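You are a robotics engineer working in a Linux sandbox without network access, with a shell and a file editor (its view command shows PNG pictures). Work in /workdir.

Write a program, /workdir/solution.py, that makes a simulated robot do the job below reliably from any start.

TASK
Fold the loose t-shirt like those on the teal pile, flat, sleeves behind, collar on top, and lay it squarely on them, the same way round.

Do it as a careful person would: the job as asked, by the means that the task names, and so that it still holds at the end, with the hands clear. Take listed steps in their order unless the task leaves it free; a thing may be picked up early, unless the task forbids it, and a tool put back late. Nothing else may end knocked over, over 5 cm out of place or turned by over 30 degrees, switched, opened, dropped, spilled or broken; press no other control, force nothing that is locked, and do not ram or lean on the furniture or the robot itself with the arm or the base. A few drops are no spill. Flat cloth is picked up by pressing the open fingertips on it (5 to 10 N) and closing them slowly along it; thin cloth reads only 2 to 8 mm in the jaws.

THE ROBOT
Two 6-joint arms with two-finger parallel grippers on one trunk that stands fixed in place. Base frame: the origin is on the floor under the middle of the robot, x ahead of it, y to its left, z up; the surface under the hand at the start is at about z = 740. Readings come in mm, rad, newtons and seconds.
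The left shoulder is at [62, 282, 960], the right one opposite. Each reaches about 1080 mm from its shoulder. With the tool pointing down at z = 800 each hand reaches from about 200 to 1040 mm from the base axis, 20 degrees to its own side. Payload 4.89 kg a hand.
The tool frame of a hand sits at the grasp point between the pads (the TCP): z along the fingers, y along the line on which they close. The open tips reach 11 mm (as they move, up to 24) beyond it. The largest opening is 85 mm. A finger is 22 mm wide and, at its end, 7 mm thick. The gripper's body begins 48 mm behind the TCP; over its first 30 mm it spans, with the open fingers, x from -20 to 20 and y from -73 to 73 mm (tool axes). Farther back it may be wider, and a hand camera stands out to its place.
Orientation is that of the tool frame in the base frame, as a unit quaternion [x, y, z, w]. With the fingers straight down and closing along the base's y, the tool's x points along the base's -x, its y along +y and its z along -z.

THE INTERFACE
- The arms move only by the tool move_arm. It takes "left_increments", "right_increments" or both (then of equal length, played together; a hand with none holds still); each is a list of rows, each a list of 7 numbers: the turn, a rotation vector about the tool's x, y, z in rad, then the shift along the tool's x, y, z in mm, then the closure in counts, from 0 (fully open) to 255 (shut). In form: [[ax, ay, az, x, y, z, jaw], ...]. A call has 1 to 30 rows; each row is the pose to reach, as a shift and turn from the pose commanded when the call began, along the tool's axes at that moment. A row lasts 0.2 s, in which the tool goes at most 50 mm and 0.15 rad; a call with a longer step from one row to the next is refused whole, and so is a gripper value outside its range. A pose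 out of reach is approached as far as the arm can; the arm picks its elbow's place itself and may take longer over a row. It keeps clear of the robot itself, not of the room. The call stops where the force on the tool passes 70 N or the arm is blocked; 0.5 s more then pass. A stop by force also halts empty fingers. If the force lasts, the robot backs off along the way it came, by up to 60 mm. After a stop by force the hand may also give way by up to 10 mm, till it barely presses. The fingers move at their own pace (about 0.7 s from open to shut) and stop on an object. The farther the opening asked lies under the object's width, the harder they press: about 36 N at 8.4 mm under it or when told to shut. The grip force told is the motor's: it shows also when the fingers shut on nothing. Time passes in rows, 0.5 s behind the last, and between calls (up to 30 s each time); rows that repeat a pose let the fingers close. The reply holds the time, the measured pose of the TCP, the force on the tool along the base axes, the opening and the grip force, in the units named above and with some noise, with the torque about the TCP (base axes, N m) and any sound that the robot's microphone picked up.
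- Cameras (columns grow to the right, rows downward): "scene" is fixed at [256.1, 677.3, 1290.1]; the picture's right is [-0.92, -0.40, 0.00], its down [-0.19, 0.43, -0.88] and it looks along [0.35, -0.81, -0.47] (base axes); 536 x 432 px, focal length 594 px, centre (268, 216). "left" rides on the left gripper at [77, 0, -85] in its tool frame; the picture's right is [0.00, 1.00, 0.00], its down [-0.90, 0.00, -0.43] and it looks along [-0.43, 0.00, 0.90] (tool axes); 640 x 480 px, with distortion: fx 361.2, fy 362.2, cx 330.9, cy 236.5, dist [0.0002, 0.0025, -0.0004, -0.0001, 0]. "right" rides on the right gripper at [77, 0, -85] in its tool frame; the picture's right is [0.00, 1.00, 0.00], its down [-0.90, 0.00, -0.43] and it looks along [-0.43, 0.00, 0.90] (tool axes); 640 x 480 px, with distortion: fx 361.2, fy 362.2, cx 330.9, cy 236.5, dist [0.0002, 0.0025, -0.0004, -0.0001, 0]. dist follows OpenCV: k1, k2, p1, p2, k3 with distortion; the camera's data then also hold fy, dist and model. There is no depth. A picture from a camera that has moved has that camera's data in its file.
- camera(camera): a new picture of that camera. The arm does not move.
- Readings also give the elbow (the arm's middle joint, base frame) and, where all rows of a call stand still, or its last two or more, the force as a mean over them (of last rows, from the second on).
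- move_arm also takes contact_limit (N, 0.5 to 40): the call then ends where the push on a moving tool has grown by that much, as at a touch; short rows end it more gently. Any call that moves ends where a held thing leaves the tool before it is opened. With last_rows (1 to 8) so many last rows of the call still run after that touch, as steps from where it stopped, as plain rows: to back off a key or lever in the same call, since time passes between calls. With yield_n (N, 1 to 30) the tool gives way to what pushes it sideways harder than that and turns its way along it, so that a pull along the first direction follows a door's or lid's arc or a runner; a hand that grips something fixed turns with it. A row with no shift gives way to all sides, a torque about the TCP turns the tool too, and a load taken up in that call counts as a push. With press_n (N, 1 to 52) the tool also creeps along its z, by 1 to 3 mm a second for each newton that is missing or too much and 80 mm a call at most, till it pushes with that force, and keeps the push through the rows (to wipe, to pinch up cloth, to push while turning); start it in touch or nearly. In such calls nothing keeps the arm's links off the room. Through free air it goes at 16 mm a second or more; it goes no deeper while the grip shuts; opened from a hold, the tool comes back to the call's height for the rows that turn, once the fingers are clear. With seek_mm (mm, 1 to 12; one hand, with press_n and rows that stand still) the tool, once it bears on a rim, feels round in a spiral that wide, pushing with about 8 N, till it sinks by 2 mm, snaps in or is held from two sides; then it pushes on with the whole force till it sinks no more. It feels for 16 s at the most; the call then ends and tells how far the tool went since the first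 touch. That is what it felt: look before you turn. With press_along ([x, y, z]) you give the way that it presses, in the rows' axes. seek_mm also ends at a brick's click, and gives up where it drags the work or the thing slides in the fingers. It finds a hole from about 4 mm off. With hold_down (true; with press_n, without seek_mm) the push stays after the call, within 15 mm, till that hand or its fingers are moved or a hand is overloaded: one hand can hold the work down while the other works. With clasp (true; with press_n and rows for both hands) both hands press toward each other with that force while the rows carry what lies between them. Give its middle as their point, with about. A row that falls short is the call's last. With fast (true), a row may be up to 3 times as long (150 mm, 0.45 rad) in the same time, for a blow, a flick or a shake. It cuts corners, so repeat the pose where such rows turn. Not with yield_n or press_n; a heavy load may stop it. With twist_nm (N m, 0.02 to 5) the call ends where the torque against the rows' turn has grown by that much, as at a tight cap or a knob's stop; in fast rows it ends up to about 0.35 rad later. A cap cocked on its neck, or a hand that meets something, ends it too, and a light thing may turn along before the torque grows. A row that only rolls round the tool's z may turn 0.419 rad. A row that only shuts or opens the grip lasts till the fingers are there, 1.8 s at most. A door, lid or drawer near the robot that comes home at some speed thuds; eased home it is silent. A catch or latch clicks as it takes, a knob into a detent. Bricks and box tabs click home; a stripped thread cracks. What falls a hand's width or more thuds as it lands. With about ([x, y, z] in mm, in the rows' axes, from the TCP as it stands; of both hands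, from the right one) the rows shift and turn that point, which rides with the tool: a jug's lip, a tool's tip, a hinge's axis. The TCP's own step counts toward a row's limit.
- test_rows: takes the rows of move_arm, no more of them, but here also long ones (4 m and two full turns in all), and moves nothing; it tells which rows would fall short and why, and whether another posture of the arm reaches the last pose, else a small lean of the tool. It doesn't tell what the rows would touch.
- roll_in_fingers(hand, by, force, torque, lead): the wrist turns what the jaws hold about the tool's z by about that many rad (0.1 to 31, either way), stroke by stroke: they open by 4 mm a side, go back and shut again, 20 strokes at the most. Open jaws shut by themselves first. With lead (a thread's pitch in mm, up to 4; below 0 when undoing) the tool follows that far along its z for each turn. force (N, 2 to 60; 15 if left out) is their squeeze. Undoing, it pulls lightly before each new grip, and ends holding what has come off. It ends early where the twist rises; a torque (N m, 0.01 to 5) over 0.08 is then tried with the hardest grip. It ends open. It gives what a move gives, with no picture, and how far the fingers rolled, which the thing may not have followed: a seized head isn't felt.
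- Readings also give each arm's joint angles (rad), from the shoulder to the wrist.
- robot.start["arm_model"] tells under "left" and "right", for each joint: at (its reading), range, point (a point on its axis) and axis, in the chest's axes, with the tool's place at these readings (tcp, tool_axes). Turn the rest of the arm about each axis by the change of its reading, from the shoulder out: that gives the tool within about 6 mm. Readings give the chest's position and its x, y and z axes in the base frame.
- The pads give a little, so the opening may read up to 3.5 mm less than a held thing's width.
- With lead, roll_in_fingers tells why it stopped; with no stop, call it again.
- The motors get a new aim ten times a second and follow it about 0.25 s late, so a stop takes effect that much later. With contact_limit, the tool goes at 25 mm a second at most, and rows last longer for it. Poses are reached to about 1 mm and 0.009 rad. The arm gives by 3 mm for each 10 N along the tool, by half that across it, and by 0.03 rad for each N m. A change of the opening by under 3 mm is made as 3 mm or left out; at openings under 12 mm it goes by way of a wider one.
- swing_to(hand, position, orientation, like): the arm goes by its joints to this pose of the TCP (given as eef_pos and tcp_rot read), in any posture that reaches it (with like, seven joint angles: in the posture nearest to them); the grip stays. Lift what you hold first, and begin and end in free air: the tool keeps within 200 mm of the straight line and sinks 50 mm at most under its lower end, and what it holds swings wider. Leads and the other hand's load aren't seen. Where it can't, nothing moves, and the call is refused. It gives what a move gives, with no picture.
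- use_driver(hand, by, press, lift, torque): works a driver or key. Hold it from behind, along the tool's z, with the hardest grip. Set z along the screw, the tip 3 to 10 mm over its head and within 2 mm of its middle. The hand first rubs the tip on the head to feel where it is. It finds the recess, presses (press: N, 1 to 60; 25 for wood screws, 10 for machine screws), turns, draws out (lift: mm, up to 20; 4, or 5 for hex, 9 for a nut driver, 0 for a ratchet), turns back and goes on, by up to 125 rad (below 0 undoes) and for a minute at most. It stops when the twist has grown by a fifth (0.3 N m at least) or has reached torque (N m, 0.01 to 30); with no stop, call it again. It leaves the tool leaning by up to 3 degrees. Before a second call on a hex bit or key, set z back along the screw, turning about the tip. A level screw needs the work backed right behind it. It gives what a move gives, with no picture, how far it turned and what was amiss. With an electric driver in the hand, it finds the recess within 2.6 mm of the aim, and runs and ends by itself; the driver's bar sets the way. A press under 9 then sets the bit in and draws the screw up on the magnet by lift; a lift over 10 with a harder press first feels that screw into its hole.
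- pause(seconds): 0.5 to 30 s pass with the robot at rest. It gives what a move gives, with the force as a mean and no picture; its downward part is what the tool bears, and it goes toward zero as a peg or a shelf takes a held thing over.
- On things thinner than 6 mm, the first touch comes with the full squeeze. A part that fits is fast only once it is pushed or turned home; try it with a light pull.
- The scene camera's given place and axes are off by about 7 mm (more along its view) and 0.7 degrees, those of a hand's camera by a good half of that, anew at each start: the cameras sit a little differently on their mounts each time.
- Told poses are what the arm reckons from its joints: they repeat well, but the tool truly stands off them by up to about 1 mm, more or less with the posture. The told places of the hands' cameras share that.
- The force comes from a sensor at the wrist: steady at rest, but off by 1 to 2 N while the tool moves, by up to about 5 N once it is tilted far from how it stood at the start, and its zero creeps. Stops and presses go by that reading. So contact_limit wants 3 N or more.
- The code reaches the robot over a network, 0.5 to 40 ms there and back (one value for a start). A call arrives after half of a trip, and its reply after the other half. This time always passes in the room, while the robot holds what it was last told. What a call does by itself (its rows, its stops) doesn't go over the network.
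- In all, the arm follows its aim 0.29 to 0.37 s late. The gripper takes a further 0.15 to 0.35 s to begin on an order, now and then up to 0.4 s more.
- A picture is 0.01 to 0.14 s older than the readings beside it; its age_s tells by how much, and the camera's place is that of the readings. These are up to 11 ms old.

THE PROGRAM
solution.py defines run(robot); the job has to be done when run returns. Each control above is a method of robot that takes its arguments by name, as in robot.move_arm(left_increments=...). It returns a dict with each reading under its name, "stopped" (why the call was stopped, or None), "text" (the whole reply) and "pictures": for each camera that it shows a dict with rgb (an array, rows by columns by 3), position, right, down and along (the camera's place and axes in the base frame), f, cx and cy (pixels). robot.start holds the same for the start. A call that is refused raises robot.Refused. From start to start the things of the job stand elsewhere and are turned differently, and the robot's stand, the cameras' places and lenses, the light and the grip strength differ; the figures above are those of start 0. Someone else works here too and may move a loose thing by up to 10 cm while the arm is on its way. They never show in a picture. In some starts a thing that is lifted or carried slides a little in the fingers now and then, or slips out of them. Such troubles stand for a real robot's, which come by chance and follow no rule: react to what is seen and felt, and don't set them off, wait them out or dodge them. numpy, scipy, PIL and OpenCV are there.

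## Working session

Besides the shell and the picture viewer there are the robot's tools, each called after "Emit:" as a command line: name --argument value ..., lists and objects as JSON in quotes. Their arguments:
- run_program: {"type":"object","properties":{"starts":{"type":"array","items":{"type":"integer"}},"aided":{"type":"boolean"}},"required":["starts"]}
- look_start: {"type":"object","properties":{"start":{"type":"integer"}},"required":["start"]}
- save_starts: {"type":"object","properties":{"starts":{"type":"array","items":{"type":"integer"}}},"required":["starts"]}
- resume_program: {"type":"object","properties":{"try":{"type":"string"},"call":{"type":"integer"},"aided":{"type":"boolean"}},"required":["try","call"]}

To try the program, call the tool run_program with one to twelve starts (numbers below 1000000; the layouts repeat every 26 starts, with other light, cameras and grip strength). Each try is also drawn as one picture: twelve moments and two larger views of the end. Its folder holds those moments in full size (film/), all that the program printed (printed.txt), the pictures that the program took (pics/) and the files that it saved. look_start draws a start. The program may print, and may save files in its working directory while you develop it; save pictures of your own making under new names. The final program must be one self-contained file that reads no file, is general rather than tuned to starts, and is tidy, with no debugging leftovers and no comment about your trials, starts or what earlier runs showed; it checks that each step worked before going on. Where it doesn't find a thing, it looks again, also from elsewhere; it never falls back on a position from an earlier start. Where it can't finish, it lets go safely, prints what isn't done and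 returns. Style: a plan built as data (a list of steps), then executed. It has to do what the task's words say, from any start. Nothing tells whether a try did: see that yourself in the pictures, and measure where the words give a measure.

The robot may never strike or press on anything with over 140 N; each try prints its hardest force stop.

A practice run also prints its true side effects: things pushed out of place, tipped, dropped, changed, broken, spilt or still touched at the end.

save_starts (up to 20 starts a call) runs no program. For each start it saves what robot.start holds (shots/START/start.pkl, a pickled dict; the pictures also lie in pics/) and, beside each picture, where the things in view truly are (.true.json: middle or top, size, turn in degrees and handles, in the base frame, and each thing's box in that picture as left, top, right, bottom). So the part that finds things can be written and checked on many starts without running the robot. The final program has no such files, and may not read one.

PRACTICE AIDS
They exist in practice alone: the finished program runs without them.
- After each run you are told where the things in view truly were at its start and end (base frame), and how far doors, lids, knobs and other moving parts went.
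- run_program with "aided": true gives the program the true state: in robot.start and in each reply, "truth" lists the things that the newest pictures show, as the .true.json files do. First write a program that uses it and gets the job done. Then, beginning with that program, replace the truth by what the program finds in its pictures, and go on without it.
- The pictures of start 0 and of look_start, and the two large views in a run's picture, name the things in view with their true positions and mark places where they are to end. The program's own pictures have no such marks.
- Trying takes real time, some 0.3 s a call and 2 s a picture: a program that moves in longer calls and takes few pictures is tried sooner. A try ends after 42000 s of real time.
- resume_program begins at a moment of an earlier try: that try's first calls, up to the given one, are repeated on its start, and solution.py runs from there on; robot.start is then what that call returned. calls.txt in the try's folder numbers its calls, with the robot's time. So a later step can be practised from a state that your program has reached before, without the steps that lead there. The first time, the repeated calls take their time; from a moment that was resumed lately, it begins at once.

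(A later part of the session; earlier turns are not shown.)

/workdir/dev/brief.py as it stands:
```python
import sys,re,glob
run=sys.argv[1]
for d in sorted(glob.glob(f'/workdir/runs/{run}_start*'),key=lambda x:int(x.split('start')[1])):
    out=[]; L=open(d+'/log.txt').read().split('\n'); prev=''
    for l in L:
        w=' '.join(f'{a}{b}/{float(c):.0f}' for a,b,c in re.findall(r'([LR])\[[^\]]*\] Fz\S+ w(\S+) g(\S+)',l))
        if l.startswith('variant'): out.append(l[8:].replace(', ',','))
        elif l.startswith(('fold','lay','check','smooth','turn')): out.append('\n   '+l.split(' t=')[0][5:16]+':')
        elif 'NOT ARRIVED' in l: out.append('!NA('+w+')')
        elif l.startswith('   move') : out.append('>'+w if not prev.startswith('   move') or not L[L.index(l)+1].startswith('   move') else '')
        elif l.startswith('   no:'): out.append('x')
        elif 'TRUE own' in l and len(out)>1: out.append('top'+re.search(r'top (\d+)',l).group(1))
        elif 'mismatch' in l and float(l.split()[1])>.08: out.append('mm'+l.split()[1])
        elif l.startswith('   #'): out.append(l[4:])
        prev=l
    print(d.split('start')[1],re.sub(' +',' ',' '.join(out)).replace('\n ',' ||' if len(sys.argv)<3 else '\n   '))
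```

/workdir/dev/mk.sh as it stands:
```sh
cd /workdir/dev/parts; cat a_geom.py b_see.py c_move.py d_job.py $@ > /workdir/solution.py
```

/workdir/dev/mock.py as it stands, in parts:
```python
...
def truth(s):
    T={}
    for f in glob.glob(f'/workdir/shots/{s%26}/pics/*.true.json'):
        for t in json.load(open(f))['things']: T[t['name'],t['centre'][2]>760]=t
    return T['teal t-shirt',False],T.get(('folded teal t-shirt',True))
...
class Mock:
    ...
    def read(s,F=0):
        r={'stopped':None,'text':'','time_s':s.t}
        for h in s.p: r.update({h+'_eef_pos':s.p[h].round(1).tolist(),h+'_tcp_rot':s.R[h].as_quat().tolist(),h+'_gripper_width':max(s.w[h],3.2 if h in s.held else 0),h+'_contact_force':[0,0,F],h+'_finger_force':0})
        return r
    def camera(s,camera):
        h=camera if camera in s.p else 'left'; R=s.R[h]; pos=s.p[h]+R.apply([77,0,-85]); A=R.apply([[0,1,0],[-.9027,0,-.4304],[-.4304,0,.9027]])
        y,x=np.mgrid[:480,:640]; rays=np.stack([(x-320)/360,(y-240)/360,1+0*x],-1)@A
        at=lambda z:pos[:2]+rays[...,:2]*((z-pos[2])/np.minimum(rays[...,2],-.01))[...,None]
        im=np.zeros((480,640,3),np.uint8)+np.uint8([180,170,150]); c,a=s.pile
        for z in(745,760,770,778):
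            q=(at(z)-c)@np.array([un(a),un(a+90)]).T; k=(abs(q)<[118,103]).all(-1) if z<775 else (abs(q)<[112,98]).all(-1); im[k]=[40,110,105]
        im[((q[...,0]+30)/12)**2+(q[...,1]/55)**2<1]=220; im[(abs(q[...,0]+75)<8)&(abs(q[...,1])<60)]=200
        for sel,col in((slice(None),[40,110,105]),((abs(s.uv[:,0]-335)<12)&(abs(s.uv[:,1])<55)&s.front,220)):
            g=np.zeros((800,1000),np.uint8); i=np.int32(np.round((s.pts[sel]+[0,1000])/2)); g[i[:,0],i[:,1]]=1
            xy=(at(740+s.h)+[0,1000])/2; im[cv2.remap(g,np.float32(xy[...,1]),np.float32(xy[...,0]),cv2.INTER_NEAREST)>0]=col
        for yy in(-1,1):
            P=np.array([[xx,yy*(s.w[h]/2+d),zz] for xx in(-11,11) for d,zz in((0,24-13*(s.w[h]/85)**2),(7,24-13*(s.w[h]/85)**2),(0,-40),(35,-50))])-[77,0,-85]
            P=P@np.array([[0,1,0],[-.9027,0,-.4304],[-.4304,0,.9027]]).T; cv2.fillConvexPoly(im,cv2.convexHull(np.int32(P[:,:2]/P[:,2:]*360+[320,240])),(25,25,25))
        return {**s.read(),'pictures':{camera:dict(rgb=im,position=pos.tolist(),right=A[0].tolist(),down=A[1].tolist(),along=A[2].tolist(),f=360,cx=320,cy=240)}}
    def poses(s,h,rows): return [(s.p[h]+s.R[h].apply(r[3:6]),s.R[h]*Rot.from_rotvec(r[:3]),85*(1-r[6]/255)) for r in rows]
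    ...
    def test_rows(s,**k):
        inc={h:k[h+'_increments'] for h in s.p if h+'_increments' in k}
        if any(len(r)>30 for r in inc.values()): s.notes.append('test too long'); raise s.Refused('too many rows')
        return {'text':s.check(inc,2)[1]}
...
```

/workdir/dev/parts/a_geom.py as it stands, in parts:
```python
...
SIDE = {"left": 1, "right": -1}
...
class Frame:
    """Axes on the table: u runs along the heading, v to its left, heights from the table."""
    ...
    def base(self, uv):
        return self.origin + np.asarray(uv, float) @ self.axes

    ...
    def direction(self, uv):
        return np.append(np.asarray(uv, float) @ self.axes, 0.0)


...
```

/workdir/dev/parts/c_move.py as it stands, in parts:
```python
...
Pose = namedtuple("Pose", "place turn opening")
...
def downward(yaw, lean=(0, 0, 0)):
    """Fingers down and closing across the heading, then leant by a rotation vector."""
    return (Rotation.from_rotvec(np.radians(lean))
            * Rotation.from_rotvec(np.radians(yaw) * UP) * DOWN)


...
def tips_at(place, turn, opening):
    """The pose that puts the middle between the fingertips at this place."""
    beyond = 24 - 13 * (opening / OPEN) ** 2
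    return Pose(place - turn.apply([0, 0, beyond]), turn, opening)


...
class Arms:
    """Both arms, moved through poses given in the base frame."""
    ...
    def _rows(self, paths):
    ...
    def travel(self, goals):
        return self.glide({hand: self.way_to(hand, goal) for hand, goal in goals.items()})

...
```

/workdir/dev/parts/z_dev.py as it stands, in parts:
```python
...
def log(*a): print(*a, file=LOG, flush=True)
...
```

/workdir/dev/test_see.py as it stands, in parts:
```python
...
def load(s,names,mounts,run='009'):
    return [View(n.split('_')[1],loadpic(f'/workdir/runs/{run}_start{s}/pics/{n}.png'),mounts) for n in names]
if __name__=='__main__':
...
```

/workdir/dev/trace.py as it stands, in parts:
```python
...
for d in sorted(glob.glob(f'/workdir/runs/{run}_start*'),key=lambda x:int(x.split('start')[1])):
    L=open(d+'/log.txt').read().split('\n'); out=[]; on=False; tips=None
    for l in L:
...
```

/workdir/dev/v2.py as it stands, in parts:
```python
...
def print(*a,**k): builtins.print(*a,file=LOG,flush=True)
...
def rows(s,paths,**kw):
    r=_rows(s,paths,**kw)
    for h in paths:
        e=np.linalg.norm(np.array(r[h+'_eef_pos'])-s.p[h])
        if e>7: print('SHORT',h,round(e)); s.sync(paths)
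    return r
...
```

View /workdir/dev/t.png

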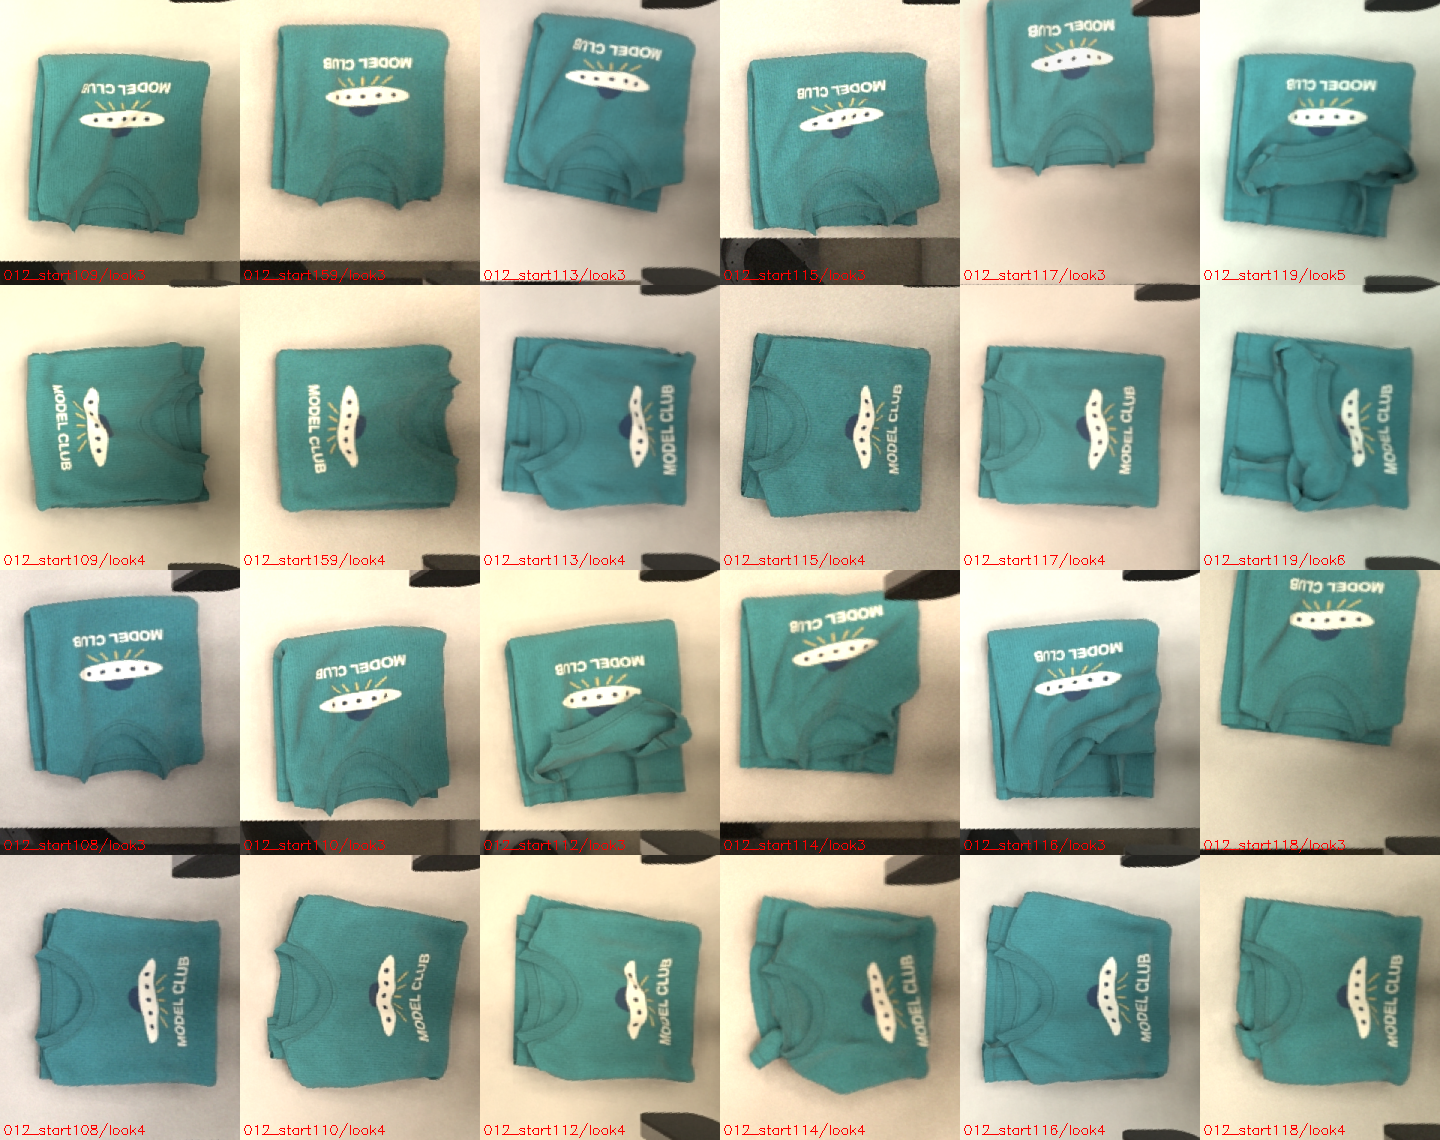

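```bash
cd /workdir; cat > dev/hover.py <<'E'
# hover.py run step starts... : ortho views of the hover pictures with the fingertips' footprints
import sys,re,glob,json,cv2,numpy as np
run,step=sys.argv[1:3]; rows=[[],[]]
for s in sys.argv[3:]:
    d=f'/workdir/runs/{run}_start{s}'; L=open(d+'/log.txt').read(); L=L[L.index(step):]
    m=re.search(r'press 3  t=(\S+) (.*)',L); P={h:(np.array(p.split(),float),float(w)) for h,p,w in re.findall(r'([LR])\[([^\]]*)\] Fz\S+ w(\S+)',m.group(2))}
    g=dict(re.findall(r'([LR])\[[^\]]*\] Fz\S+ w(\S+)',re.search(r'move 3 (.*)',L[m.end():]).group(1)))
    for k,h in enumerate(('left','right')):
        p,w=P[h[0].upper()]; best=None
        for f in sorted(glob.glob(f'{d}/pics/*_{h}.json')):
            if 'true' in f: continue
            c=json.load(open(f)); pos=np.array(c['position'])
            if best is None and abs(np.linalg.norm(pos[:2]-p[:2])-77)<9 and 130<pos[2]-p[2]<175: best=(f,c)
        f,c=best; im=cv2.imread(f[:-4]+'png'); A=np.array([c['right'],c['down'],c['along']]); pos=np.array(c['position'])
        ey=A[0]*(1 if A[0][0]>0 else -1); ey[2]=0; ey/=np.linalg.norm(ey); ev=np.cross([0,0,1],ey)
        a,b=np.mgrid[60:-60:-.5,60:-60:-.5]; X=np.r_[p[:2],745]+a[...,None]*ey+b[...,None]*ev; q=(X-pos)@A.T
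        o=cv2.remap(im,np.float32(c['cx']+c['f']*q[...,0]/q[...,2]),np.float32(c['cy']+c['f']*q[...,1]/q[...,2]),1)
        o=np.clip(o*(130/np.percentile(o[...,1],40)),0,255).astype(np.uint8)
        for sg in(1,-1): cv2.rectangle(o,(120-22,int(120-sg*w)),(120+22,int(120-sg*(w+14))),(0,0,255),1)
        cv2.putText(o,f'{s} {h[0]} {g[h[0].upper()]}',(3,14),0,.5,(0,0,255),1); rows[k].append(o)
cv2.imwrite('/workdir/dev/t.png',np.vstack([np.hstack(r) for r in rows]))
E
python3 dev/hover.py 012 'fold the collar' 108 109 110 115 116 119
```

```text
(no output)
```

View /workdir/dev/t.png

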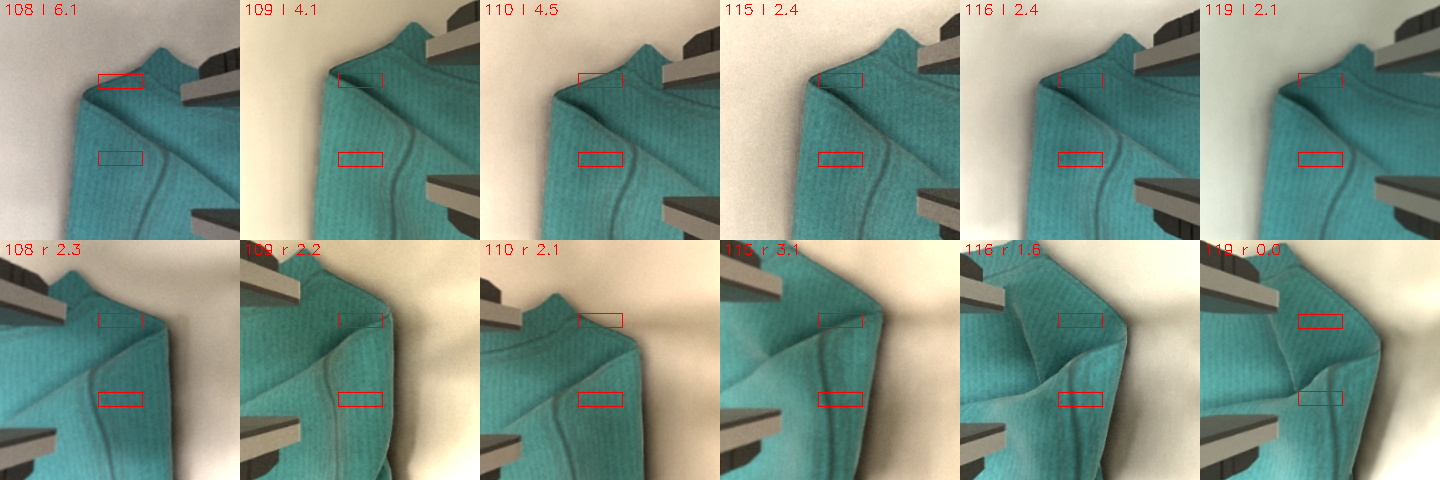

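```bash
cd /workdir; cat > dev/strip.py <<'E'
# strip.py run k starts... : ortho of the right camera's k-th look from above, in the shirt's first frame
import sys,re,glob,json,cv2,numpy as np
run,k=sys.argv[1],int(sys.argv[2]); ims=[]
for s in sys.argv[3:]:
    d=f'/workdir/runs/{run}_start{s}'; L=open(d+'/log.txt').read(); m=re.search(r'find the shirt.*\n\s*\[([^\]]*)\] (\S+)',L); o=np.array(m.group(1).split(),float); a=np.radians(float(m.group(2)))
    ey=np.array([np.cos(a),np.sin(a),0]); ev=np.cross([0,0,1],ey); F=[]
    for f in sorted(glob.glob(f'{d}/pics/*_right.json')):
        if 'true' in f: continue
        c=json.load(open(f)); pos=np.array(c['position'])
        if abs(pos[2]-1155)<12: F.append((f,c))
    f,c=F[k]; im=cv2.imread(f[:-4]+'png'); A=np.array([c['right'],c['down'],c['along']]); pos=np.array(c['position'])
    u,v=np.mgrid[510:200:-1.,125:-130:-1.]; q=(np.r_[o,750]+u[...,None]*ey+v[...,None]*ev-pos)@A.T
    g=cv2.remap(im,np.float32(c['cx']+c['f']*q[...,0]/q[...,2]),np.float32(c['cy']+c['f']*q[...,1]/q[...,2]),1)
    g=np.clip((g*(150/np.percentile(g[...,1],40))-150)*1.5+150,0,255).astype(np.uint8)
    for x in(20,230): g[::4,x]=(0,0,255)
    cv2.putText(g,s,(3,14),0,.5,(0,0,255),1); ims.append(g)
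while len(ims)%6: ims.append(ims[0]*0)
cv2.imwrite('/workdir/dev/t.png',np.vstack([np.hstack(ims[i:i+6]) for i in range(0,len(ims),6)]))
E
python3 dev/strip.py 012 1 108 109 110 159 112 113 114 115 116 117 118 119;  python3 dev/brief.py 012 | sed 's/||the collar.*//; s/|.*||the left si/ /' | cut -c1-200
```

```text
108 (24,7) (28,7) 30  : >L3.6/23 R3.6/23 >L3.1/23 R3.6/23 top30  ||the right s: >R3.6/23 L4.4/8 >R3.6/23 L4.4/7 top37  
109 (24,7) (28,7) 30  : >L4.1/6 R3.3/36 >L4.1/5 R3.3/35 top28  ||the right s: >R4.1/12 L3.7/36 >R3.7/11 L3.3/36 top36  
110 (24,7) (28,7) 30  : >L3.3/34 R3.6/34 >L3.3/35 R3.3/35 top26  ||the right s: >R3.9/9 L3.6/34 >R3.9/9 L3.6/34 top30  
112 (24,7) (28,7) 30  : >L4.5/6 R3.5/30 >L3.8/4 R3.5/31 top26  ||the right s: x >L3.2/31 R3.5/31 >L3.2/30 R3.5/31 top28  
113 (24,7) (28,7) 30  : >L4.0/10 R4.4/8 >L4.0/9 R4.0/8 top26  ||the right s: x >L4.0/11 R3.6/29 >L3.6/10 R3.6/30 top31  
114 (24,6) (27,7) 20  : >L3.2/34 R4.3/6 >L2.7/35 R4.3/4 top28  ||the right s: >R3.2/35 L4.1/5 >R3.2/35 L4.1/4 top38  
115 (24,6) (27,7) 20  : >L4.4/5 R3.1/43 >L4.1/4 R3.1/43 top32  ||the right s: >R2.7/43 L2.7/43 >R2.7/43 L2.7/43 top40  
116 (24,6) (27,7) 20  : >L4.0/12 R4.4/9 >L3.6/11 R4.0/8 top26  ||the right s: >R4.0/11 L3.6/31 >R3.6/10 L3.6/30 top30  
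117 (24,6) (27,7) 20  : >L2.7/38 R3.1/38 >L2.7/38 R3.1/38 top36  ||the right s: >R4.4/4 L3.1/38 >R2.7/38 L3.1/38 top38  
118 (24,6) (27,7) 20  : >L4.0/7 R3.2/4 >L4.0/6 R2.9/3 top23  ||the right s: >R3.6/28 L3.6/23 >R3.2/28 L3.6/24 top31  
119 (24,6) (27,7) 20  : >L4.4/3 R3.6/25 >L2.9/31 R3.6/25 top24  ||the right s: >R4.8/3 L2.9/27 >R3.2/32 L2.5/25 top32  
159 (24,7) (28,7) 30  : >L3.1/29 R3.6/29 >L3.1/29 R3.6/29 top30  ||the right s: >R3.1/29 L4.8/2 >R3.1/28 L3.6/28 top43  
```

View /workdir/dev/t.png

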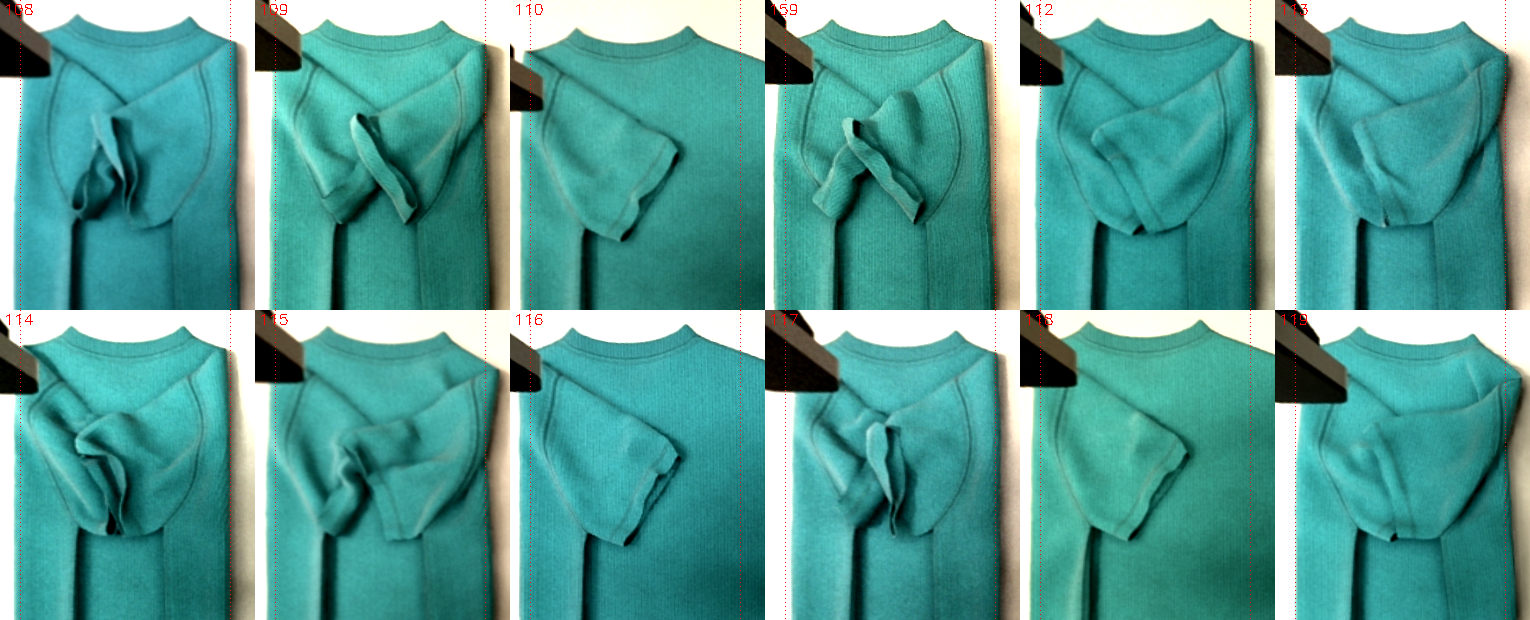

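```bash
cd /workdir; python3 - <<'E'
import sys; sys.path.insert(0,'dev')
from mock import truth
P=[(n,truth(n)[1]['centre'][:2],truth(n)[1]['yaw']+90) for n in range(26)]
open('dev/parts/z_probe.py','w').write('PILES=%r\n'%P+'''
def run(robot):
    arms = Arms(robot); out = open('log.txt', 'w')
    arms.travel({h: Pose(np.array([560., 110 * s - 100, 1000]), downward(-90 * s), 0) for h, s in SIDE.items()})
    def pose(P, hand, u, h, lean, tilt):
        at = Frame(P.base((u, 0)), P.yaw + 180); side = -SIDE[hand]
        turn = Rotation.from_rotvec(np.radians(lean) * at.direction((0, 1))) * downward(at.yaw - 90 * side, at.direction((-side * tilt, 0)))
        return tips_at(at(0, side * 72, h), turn, 30)
    def test(P, rows):
        t = robot.test_rows(**arms._rows({h: [pose(P, h, u, z, *o[i]) for u, z, o in rows] for i, h in enumerate(SIDE)}))['text']
        if 'short' not in t: return '.'
        return ('l' if t.startswith('left') else 'r') + ('A' if 'other arm' in t else 'B' if 'body' in t else 'S' if 'itself' in t else 'J' if 'joint' in t else 'x')
    NEAR = [((l, tl), (r, tr)) for l, r in ((0, 0), (-15, -15), (-30, -30), (0, -20), (15, -15), (15, -30), (15, 15)) for tl, tr in ((10, 10), (22, 10), (34, 10), (22, 22), (25, -5))]
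    print(NEAR, file=out)
    for n, c, yaw in PILES:
        P = Frame(c, yaw)
        if c[0] < 445 or n in (12, 3, 6):
            first = (0, 200, ((25, 30), (25, 10)))
            r = [test(P, [first, (-100, 60, o), (-128, 100, o)]) for o in NEAR]
            print(n, c, yaw, ' | '.join(' '.join('%-2s' % x for x in r[i:i + 5]) for i in range(0, len(r), 5)), file=out, flush=True)
    FAR = [((l, tl), (l, 10)) for l in (0, 15, 30, 45, 60) for tl in (10, 22, 34, 45)]
    for n, c, yaw in PILES:
        P = Frame(c, yaw)
        if n in (2, 3, 4, 6, 7, 10, 12, 18, 21, 24):
            r = [test(P, [(0, 200, ((25, 30), (25, 10))), (130, 291, o)]) for o in FAR]
            print(n, c, yaw, ' | '.join(' '.join('%-2s' % x for x in r[i:i + 4]) for i in range(0, len(r), 4)), file=out, flush=True)
''')
E
sh dev/mk.sh z_probe.py
```

```text
(no output)
```

Emit:
run_program --starts '[0]' --aided true

```text
start 0: the program ran to its end; ended at 13 s after 656 calls; force stops 0; side effects: none; picture: runs/013_start0/film.png
truly, at the start (base frame, mm): teal t-shirt middle [540.0, 103.0, 742.0], its own corners (two of the hem, then the upper outer ends) [[310.0, -115.0, 742.0], [256.0, 246.0, 742.0], [625.0, 393.0, 743.0], [706.0, -150.0, 743.0]], the middle of its top edge [761.0, 136.0, 742.0], 100% lying open; folded teal t-shirt middle [463.0, -438.0, 771.0], turned -67.0 degrees; folded teal t-shirt middle [470.0, -429.0, 750.0], turned -69.0 degrees
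truly, at the end (base frame, mm): teal t-shirt middle [540.0, 103.0, 742.0], its own corners (two of the hem, then the upper outer ends) [[310.0, -115.0, 742.0], [256.0, 246.0, 742.0], [625.0, 393.0, 743.0], [706.0, -150.0, 743.0]], the middle of its top edge [761.0, 136.0, 742.0], 100% lying open; folded teal t-shirt middle [463.0, -438.0, 771.0], turned -67.0 degrees; folded teal t-shirt middle [470.0, -429.0, 750.0], turned -69.0 degrees
```

```bash
cd /workdir; tail -n +2 runs/013_start0/log.txt; sh dev/mk.sh z_dev.py z_var.py
```

```text
1 [416.0, -367.0] -8.0 .  .  .  .  rB | .  .  .  .  .  | .  .  .  .  .  | .  .  .  .  .  | .  .  .  .  .  | .  .  .  .  .  | rB rB rB rB rB
3 [499.0, -508.0] -22.0 .  .  .  .  .  | lJ .  .  .  .  | lJ lJ .  lJ lJ | .  .  .  .  .  | .  .  .  .  .  | .  .  .  .  .  | .  .  .  .  . 
4 [380.0, -396.0] 7.0 lA lA lA lA lA | lA lA lA lA lA | .  lA lA lA .  | lA lA lA lA lA | lA lA lA lA lA | lA lA lA lA lA | lA lA lA lA lA
5 [431.0, -449.0] 12.0 lA lA lA lA lA | .  .  .  .  .  | .  .  .  .  .  | lA lA lA lA .  | lA lA lA lA lA | lA lA lA lA lA | lA lA lA lA lA
6 [510.0, -477.0] 17.0 .  .  .  .  .  | .  .  .  .  .  | .  .  .  .  .  | .  .  .  .  .  | lA lA lA lA lA | lA .  lA lA lA | .  lA lA lA lA
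7 [439.0, -443.0] -16.0 .  .  .  .  .  | .  .  .  .  .  | .  .  .  .  .  | .  .  .  .  .  | .  .  .  .  .  | .  .  .  .  .  | rB rB rB rB rB
10 [404.0, -559.0] -2.0 lA lA lA lA lA | .  .  .  .  .  | lJ .  .  .  .  | lA lA lA lA lA | lA lA lA lA lA | lA lA lA lA lA | lA lA lA lA lA
12 [534.0, -489.0] 30.0 lJ .  lA lA .  | .  .  .  .  .  | .  .  .  .  .  | lJ .  .  .  .  | lJ lA lA lA lA | lJ lA lA lA lA | lA lA lA rJ lA
13 [365.0, -282.0] -8.0 rB rB rB rB rB | rB rB rB rB .  | .  .  .  .  .  | .  .  .  rB .  | rB rB rB rB .  | .  .  .  .  .  | rB rB rB rB rB
19 [436.0, -426.0] -2.0 lA .  .  lA .  | .  .  .  .  .  | .  .  .  .  .  | .  .  .  .  .  | lA .  .  lA .  | lA .  .  lA .  | lA lA rB lA lA
22 [431.0, -419.0] 26.0 lA lA lA lA lA | .  .  .  .  .  | .  .  .  .  .  | lA lA lA lA lA | lA lA lA lA lA | lA lA lA lA lA | lA lA lA lA lA
24 [438.0, -489.0] -10.0 .  .  .  .  .  | .  .  .  .  .  | .  .  .  .  .  | .  .  .  .  .  | lA .  .  lA .  | lA .  .  lA .  | lA lA rB lA rB
25 [403.0, -457.0] 0.0 lA lA lA lA lA | lA lA lA lA .  | .  .  .  .  .  | lA lA lA lA lA | lA lA lA lA lA | lA lA lA lA lA | lA lA lA lA lA
2 [592.0, -379.0] -13.0 lJ lJ lJ lJ | lJ lJ lJ .  | lJ .  .  .  | .  .  .  .  | .  .  .  . 
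3 [499.0, -508.0] -22.0 lJ lJ lJ lJ | lJ lJ lJ lJ | lJ lJ lJ lJ | lJ lJ .  .  | lJ .  .  . 
4 [380.0, -396.0] 7.0 .  .  .  .  | .  .  .  .  | .  .  .  .  | .  .  .  .  | .  .  .  . 
6 [510.0, -477.0] 17.0 lJ .  .  .  | lJ .  .  .  | lJ .  .  .  | .  .  .  .  | .  .  .  . 
7 [439.0, -443.0] -16.0 lJ lJ lJ .  | lJ .  .  .  | .  .  .  .  | .  .  .  .  | .  .  .  . 
10 [404.0, -559.0] -2.0 lJ lJ lJ .  | lJ lJ .  .  | lJ lJ .  .  | lJ .  .  .  | lA lA .  . 
12 [534.0, -489.0] 30.0 lJ .  .  .  | lJ .  .  .  | lJ .  .  .  | lJ .  .  .  | lJ .  .  . 
18 [523.0, -460.0] -20.0 lJ lJ lJ lJ | lJ lJ lJ lJ | lJ lJ .  .  | .  .  .  .  | .  .  .  . 
21 [478.0, -435.0] -16.0 lJ lJ lJ .  | lJ lJ .  .  | .  .  .  .  | .  .  .  .  | .  .  .  . 
24 [438.0, -489.0] -10.0 lJ lJ lJ .  | lJ lJ .  .  | lJ .  .  .  | .  .  .  .  | .  .  .  . 
```

```bash
cd /workdir; ls; ls dev dev/parts; cat dev/mk.sh; cat dev/parts/a_geom.py dev/parts/b_see.py
```

```text
dev
pics
runs
shots
solution.py
start0
dev:
brief.py
d_job_011.py
hover.py
kin.py
lib0.py
mk.sh
mock.py
mockall.sh
ov.py
ov2.py
ov3.py
ov4.py
parts
plotpath.py
reach2.py
sheet.py
sheet0.png
sheet14.png
sheet21.png
sheet7.png
strip.py
t.png
t1.png
t2.png
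test_see.py
tile.py
tops.py
trace.py
tw.py
v2.py
z_var_010.py
z_var_011.py

dev/parts:
a_geom.py
b_see.py
c_move.py
d_job.py
z_dev.py
z_probe.py
z_var.py
cd /workdir/dev/parts; cat a_geom.py b_see.py c_move.py d_job.py $@ > /workdir/solution.py
"""Fold the loose t-shirt and lay it on the teal pile.

The shirt lies on its front. Both hands fold its sides in and then its collar end onto the
hem. The right hand takes the packet by its crease and draws it round and onto the pile.
Lengths are in mm, angles in degrees and forces in N.
"""
from collections import namedtuple

import cv2
import numpy as np
from scipy.optimize import least_squares
from scipy.spatial.transform import Rotation

TABLE = 740.0
SIDE = {"left": 1, "right": -1}
UP = np.array([0.0, 0.0, 1.0])


class Unfinished(Exception):
    """The job can't go on."""


class NotSeen(Unfinished):
    """The pictures don't show what was looked for."""


class OutOfReach(Unfinished):
    """The arms can't make a move."""


# ---------------------------------------------------------------- geometry

def unit(angle):
    return np.array([np.cos(np.radians(angle)), np.sin(np.radians(angle))])


def bearing(vector):
    return np.degrees(np.arctan2(vector[1], vector[0]))


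def wrap(angle):
    return (angle + 180) % 360 - 180


class Frame:
    """Axes on the table: u runs along the heading, v to its left, heights from the table."""

    def __init__(self, origin, yaw):
        self.origin, self.yaw = np.array(origin[:2], float), float(yaw)
        self.axes = np.array([unit(yaw), unit(yaw + 90)])

    def base(self, uv):
        return self.origin + np.asarray(uv, float) @ self.axes

    def local(self, xy):
        return (np.asarray(xy, float)[..., :2] - self.origin) @ self.axes.T

    def __call__(self, u, v, height=0.0):
        return np.append(self.base((u, v)), TABLE + height)

    def direction(self, uv):
        return np.append(np.asarray(uv, float) @ self.axes, 0.0)


def polygon_distance(points, polygon):
    """Distance of each point from a counter-clockwise polygon's edge, negative inside."""
    edges = np.roll(polygon, -1, 0) - polygon
    offsets = points[:, None] - polygon
    along = np.clip((offsets * edges).sum(-1) / (edges ** 2).sum(-1), 0, 1)
    gaps = np.linalg.norm(offsets - along[..., None] * edges, axis=-1)
    across = edges[:, 1] * offsets[..., 0] - edges[:, 0] * offsets[..., 1]
    above = offsets[..., 1] < 0
    crossings = (above != np.roll(above, -1, 1)) & (across * edges[:, 1] < 0)
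    return gaps.min(1) * np.where(crossings.sum(1) % 2, -1, 1)


# ---------------------------------------------------------------- seeing

# Rough left half of a t-shirt's outline, u from the hem; the fit adapts it to the shirt seen.
HEM, ARMPIT, CUFF_LOW, CUFF_TIP, SHOULDER, COLLAR, NECK_SIDE, NECK = range(8)
PATTERN = np.array([[0, 182], [295, 182], [280, 220], [384, 285],
                    [456, 160], [498, 52], [488, 32], [484, 0]], float)
FREE = np.ones(PATTERN.shape, bool)
FREE[HEM, 0] = FREE[NECK, 1] = FREE[NECK_SIDE, 1] = False
MOUNT_DOUBT = np.array([0.005, 0.005, 0.005, 3.0, 3.0, 4.0])    # rad and mm, camera axes


class View:
    """A hand camera's picture, sorted into cloth, bare table and the rest."""

    def __init__(self, hand, picture, mounts):
        self.hand, self.mounts = hand, mounts
        self.told_place = np.array(picture["position"], float)
        self.told_axes = Rotation.from_matrix(
            np.array([picture["right"], picture["down"], picture["along"]], float).T)
        self.lens = np.array([[picture["f"], 0, picture["cx"]],
                              [0, picture.get("fy", picture["f"]), picture["cy"]], [0, 0, 1.0]])
        self.dist = np.array(picture.get("dist", np.zeros(5)), float)
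        rgb = cv2.GaussianBlur(np.asarray(picture["rgb"], np.float32), (0, 0), 0.9)
        red, green, blue = np.moveaxis(rgb, -1, 0)
        total = rgb.sum(-1) + 25
        teal = ((green - red) / total > 0.07) & ((blue - green) / total < 0.09)
        self.cloth = cv2.morphologyEx(teal.astype(np.uint8), cv2.MORPH_OPEN, np.ones((3, 3)))
        self.red = red
        cloth_green = np.median(green[teal]) if teal.sum() > 500 else 90
        self.bare = (~teal & (red > 0.85 * cloth_green)).astype(np.uint8)
        self.rays = self._rays(self._outline())

    def _outline(self):
        """Pixels where cloth borders on bare table."""
        contours, _ = cv2.findContours(cv2.dilate(self.cloth, np.ones((3, 3))),
                                       cv2.RETR_EXTERNAL, cv2.CHAIN_APPROX_NONE)
        found = [c[::4, 0] for c in contours if len(c) > 120]
        pixels = np.vstack(found) if found else np.zeros((0, 2), int)
        by_table = cv2.dilate(self.bare, np.ones((9, 9)))
        other = cv2.erode(1 - (self.cloth | self.bare), np.ones((7, 7)))
        good = by_table & (1 - cv2.dilate(other, np.ones((15, 15))))
        good[:4] = good[-4:] = good[:, :4] = good[:, -4:] = 0
        return pixels[good[pixels[:, 1], pixels[:, 0]] > 0]

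    def _rays(self, pixels):
        if not len(pixels):
            return np.zeros((0, 3))
        flat = cv2.undistortPoints(pixels.reshape(-1, 1, 2).astype(float), self.lens, self.dist)
        return np.c_[flat[:, 0], np.ones(len(pixels))]

    def pose(self, mount=None):
        mount = self.mounts[self.hand] if mount is None else mount
        axes = self.told_axes * Rotation.from_rotvec(mount[:3])
        return self.told_place + self.told_axes.apply(mount[3:]), axes.as_matrix()

    def edge(self, height, mount=None, rays=None):
        """Where the cloth's outline lies, taken to be at this height."""
        place, axes = self.pose(mount)
        rays = (self.rays if rays is None else rays) @ axes.T
        reach = (TABLE + height - place[2]) / np.minimum(rays[:, 2], -0.05)
        return place[:2] + rays[:, :2] * reach[:, None]

    def sample(self, image, xy, height):
        """The image's values at these places; 0 where they are out of sight."""
        place, axes = self.pose()
        seen = (xy - place[:2]) @ axes[:2] + (TABLE + height - place[2]) * axes[2]
        x, y = (np.clip(seen[..., i] / np.maximum(seen[..., 2], 1), -1.3, 1.3) for i in (0, 1))
        k1, k2, p1, p2, k3 = self.dist
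        r = x * x + y * y
        radial = 1 + r * (k1 + r * (k2 + r * k3))
        x, y = (x * radial + 2 * p1 * x * y + p2 * (r + 2 * x * x),
                y * radial + 2 * p2 * x * y + p1 * (r + 2 * y * y))
        return cv2.remap(image, np.float32(self.lens[0, 0] * x + self.lens[0, 2]),
                         np.float32(self.lens[1, 1] * y + self.lens[1, 2]), cv2.INTER_NEAREST)

    def votes(self, xy, height):
        """+1 where it shows cloth, -1 where it shows the table, else 0."""
        return self.sample(np.float32(self.cloth) - self.bare, xy, height)


def grid(frame, u_range, v_range, step):
    uv = np.stack(np.meshgrid(np.arange(*u_range, step), np.arange(*v_range, step),
                              indexing="ij"), -1).astype(float)
    return uv, frame.base(uv)


def outline(half):
    """The whole counter-clockwise outline that belongs to a left half."""
    return np.vstack([half[:-1] * [1, -1], half[::-1]])


def locate_shirt(views):
    """The frame in which the pattern covers most cloth and least table, and how well it fits."""
    step, radius = 8, 45
    _, xy = grid(Frame((0, 0), 0), (-100, 1400), (-1000, 1000), step)
    votes = np.sign(sum(view.votes(xy, 2) for view in views))
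    middle = np.array([PATTERN[NECK, 0] / 2, 0])
    best = (-1, None)
    for yaw in range(-180, 180, 5):
        corners = Frame((0, 0), yaw).base(outline(PATTERN) - middle) / step + radius
        stamp = np.zeros((2 * radius + 1,) * 2, np.float32)
        cv2.fillPoly(stamp, [np.int32(np.round(corners[:, ::-1] * 8))], 1, shift=3)
        area = stamp.sum()
        stamp = 2 * stamp - cv2.dilate(stamp, np.ones((7, 7)))
        _, score, _, (col, row) = cv2.minMaxLoc(cv2.matchTemplate(votes, stamp, cv2.TM_CCORR))
        if score / area > best[0]:
            centre = Frame(xy[row + radius, col + radius], yaw)
            best = (score / area, Frame(centre.base(-middle), yaw))
    return best[1], best[0]


def fit_shirt(views, frame, mounts):
    """Fit the shirt's place, its shape and both cameras' mounts to the outlines in all views."""
    def unpack(x):
        half = PATTERN.copy()
        half[FREE] += 3 * x[15:]
        return (Frame(frame.origin + 30 * x[:2], frame.yaw + 5 * x[2]), half,
                {"left": x[3:9] * MOUNT_DOUBT, "right": x[9:15] * MOUNT_DOUBT})

    def misses(x, rays):
        at, half, mount = unpack(x)
        points = np.vstack([v.edge(2, mount[v.hand], r) for v, r in zip(views, rays)])
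        return polygon_distance(at.local(points), outline(half))

    x = np.zeros(15 + FREE.sum())
    for gate, count in ((30, 15), (9, len(x)), (4, len(x))):
        at, half, mount = unpack(x)
        rays = []
        for view in views:
            gap = polygon_distance(at.local(view.edge(2, mount[view.hand])), outline(half))
            near = view.rays[abs(gap) < gate]
            rays.append(near[::1 + len(near) // 100])
        x[:count] = least_squares(
            lambda y: np.r_[np.arcsinh(misses(np.r_[y, x[count:]], rays) / gate * 3) * gate / 6, y],
            x[:count], max_nfev=5).x
    at, half, mount = unpack(x)
    mounts.update(mount)
    return at, half, float(np.sqrt(np.mean(misses(x, rays) ** 2)))


def refit(views, polygon, frame):
    """The frame moved so that the polygon, given in it, lies on the outlines seen."""
    points = np.vstack([view.edge(2) for view in views])
    x = np.zeros(3)

    def moved(y):
        return Frame(frame.origin + 10 * y[:2], frame.yaw + 2 * y[2])

    for gate in (40, 12, 4):
        near = points[abs(polygon_distance(moved(x).local(points), polygon)) < gate]
        x = least_squares(lambda y: np.r_[np.arcsinh(
            polygon_distance(moved(y).local(near), polygon) / gate * 3) * gate / 6, y / 3],
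            x, max_nfev=6).x
    return moved(x)


class Patch:
    """The piece of cloth that the views show round a place, as a map in a frame."""

    def __init__(self, views, frame, centre, height, radius=340, leave_out=None):
        self.frame, self.step = frame, 1.5
        self.uv, xy = grid(frame, (centre[0] - radius, centre[0] + radius),
                           (centre[1] - radius, centre[1] + radius), self.step)
        votes = np.array([view.votes(xy, height) for view in views])
        mask = (votes > 0).any(0) & ~(votes < 0).any(0)
        if leave_out is not None:
            mask &= ~leave_out(xy)
        mask = cv2.morphologyEx(mask.astype(np.uint8), cv2.MORPH_OPEN, np.ones((3, 3)))
        contours, _ = cv2.findContours(mask, cv2.RETR_EXTERNAL, cv2.CHAIN_APPROX_NONE)
        if not contours:
            raise NotSeen
        contour = max(contours, key=cv2.contourArea)
        self.mask = cv2.fillPoly(np.zeros_like(mask), [contour], 1) > 0
        self.points = self.uv[self.mask]
        self.area = len(self.points) * self.step ** 2
        self.bright = self.uv[self.mask & (votes < 0).any(0)]
        corners = cv2.approxPolyDP(contour, 1.0, True)[:, 0]
        self.polygon = xy[corners[:, 1], corners[:, 0]]

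    def span(self, frame, axis, at, width=4.0):
        """Lowest and highest coordinate along an axis, where the other coordinate is `at`."""
        points = frame.local(self.frame.base(self.points))
        line = points[abs(points[:, 1 - axis] - at) < width / 2, axis]
        if not len(line):
            raise NotSeen
        return np.array([line.min() - self.step / 2, line.max() + self.step / 2])

    def squared(self, near_yaw):
        """The frame in its middle and along its sides, its length and its width."""
        xy = self.frame.base(self.points)
        yaw = cv2.minAreaRect(np.float32(self.polygon))[2]
        frame = Frame(xy.mean(0), near_yaw + (yaw - near_yaw + 45) % 90 - 45)
        length, width = np.ptp(frame.local(xy), axis=0)
        stations = np.linspace(-0.36, 0.36, 9) * length
        sides = np.array([self.span(frame, 1, u) for u in stations])
        slope, offset = np.polyfit(stations, sides.mean(1), 1)
        frame = Frame(frame.base((0, offset)), frame.yaw + np.degrees(np.arctan(slope)))
        ends = np.array([self.span(frame, 0, v) for v in np.linspace(-0.35, 0.35, 15) * width])
        low, high = np.percentile(ends[:, 0], 25), np.percentile(ends[:, 1], 75)
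        return (Frame(frame.base(((low + high) / 2, 0)), frame.yaw), high - low,
                float(np.median(np.ptp(sides, axis=1))))


def mismatch(views, polygon, place, height):
    """The share of the cloth's rim round a place that no longer lies along the polygon."""
    xy = grid(Frame(place, 0), (-100, 100), (-100, 100), 4)[1]
    gaps = polygon_distance(xy.reshape(-1, 2), polygon).reshape(xy.shape[:2])
    votes = np.sign(sum(view.votes(xy, height) for view in views))
    seen = (abs(gaps) > 8) & (abs(gaps) < 20) & (votes != 0)
    return np.mean(votes[seen] * gaps[seen] > 0) if seen.sum() > 10 else 0.0


def top_height(views, frame):
    """The height at which two views of a pile's top agree best."""
    _, xy = grid(frame, (-90, 90), (-75, 75), 1.5)
    heights = np.arange(5, 160, 2.0)
    scores = [np.corrcoef(*(view.sample(view.red, xy, h).ravel() for view in views))[0, 1]
              for h in heights]
    return float(heights[np.nanargmax(scores)])


def wall_beside(views, centre):
    """The y of the dark line at the foot of the wall right of a pile; close by if none shows."""
    _, xy = grid(Frame(centre, 0), (-130, 130), (-420, -170), 2)
    shade = np.median(np.max([view.sample(view.red, xy, 0) for view in views], 0), 0)[::-1]
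    around = cv2.morphologyEx(shade[None], cv2.MORPH_CLOSE, np.ones((1, 15)))[0]
    dark = np.flatnonzero(shade < 0.9 * around)
    return xy[0, ::-1, 1][dark[0]] if len(dark) else centre[1] - 240
```

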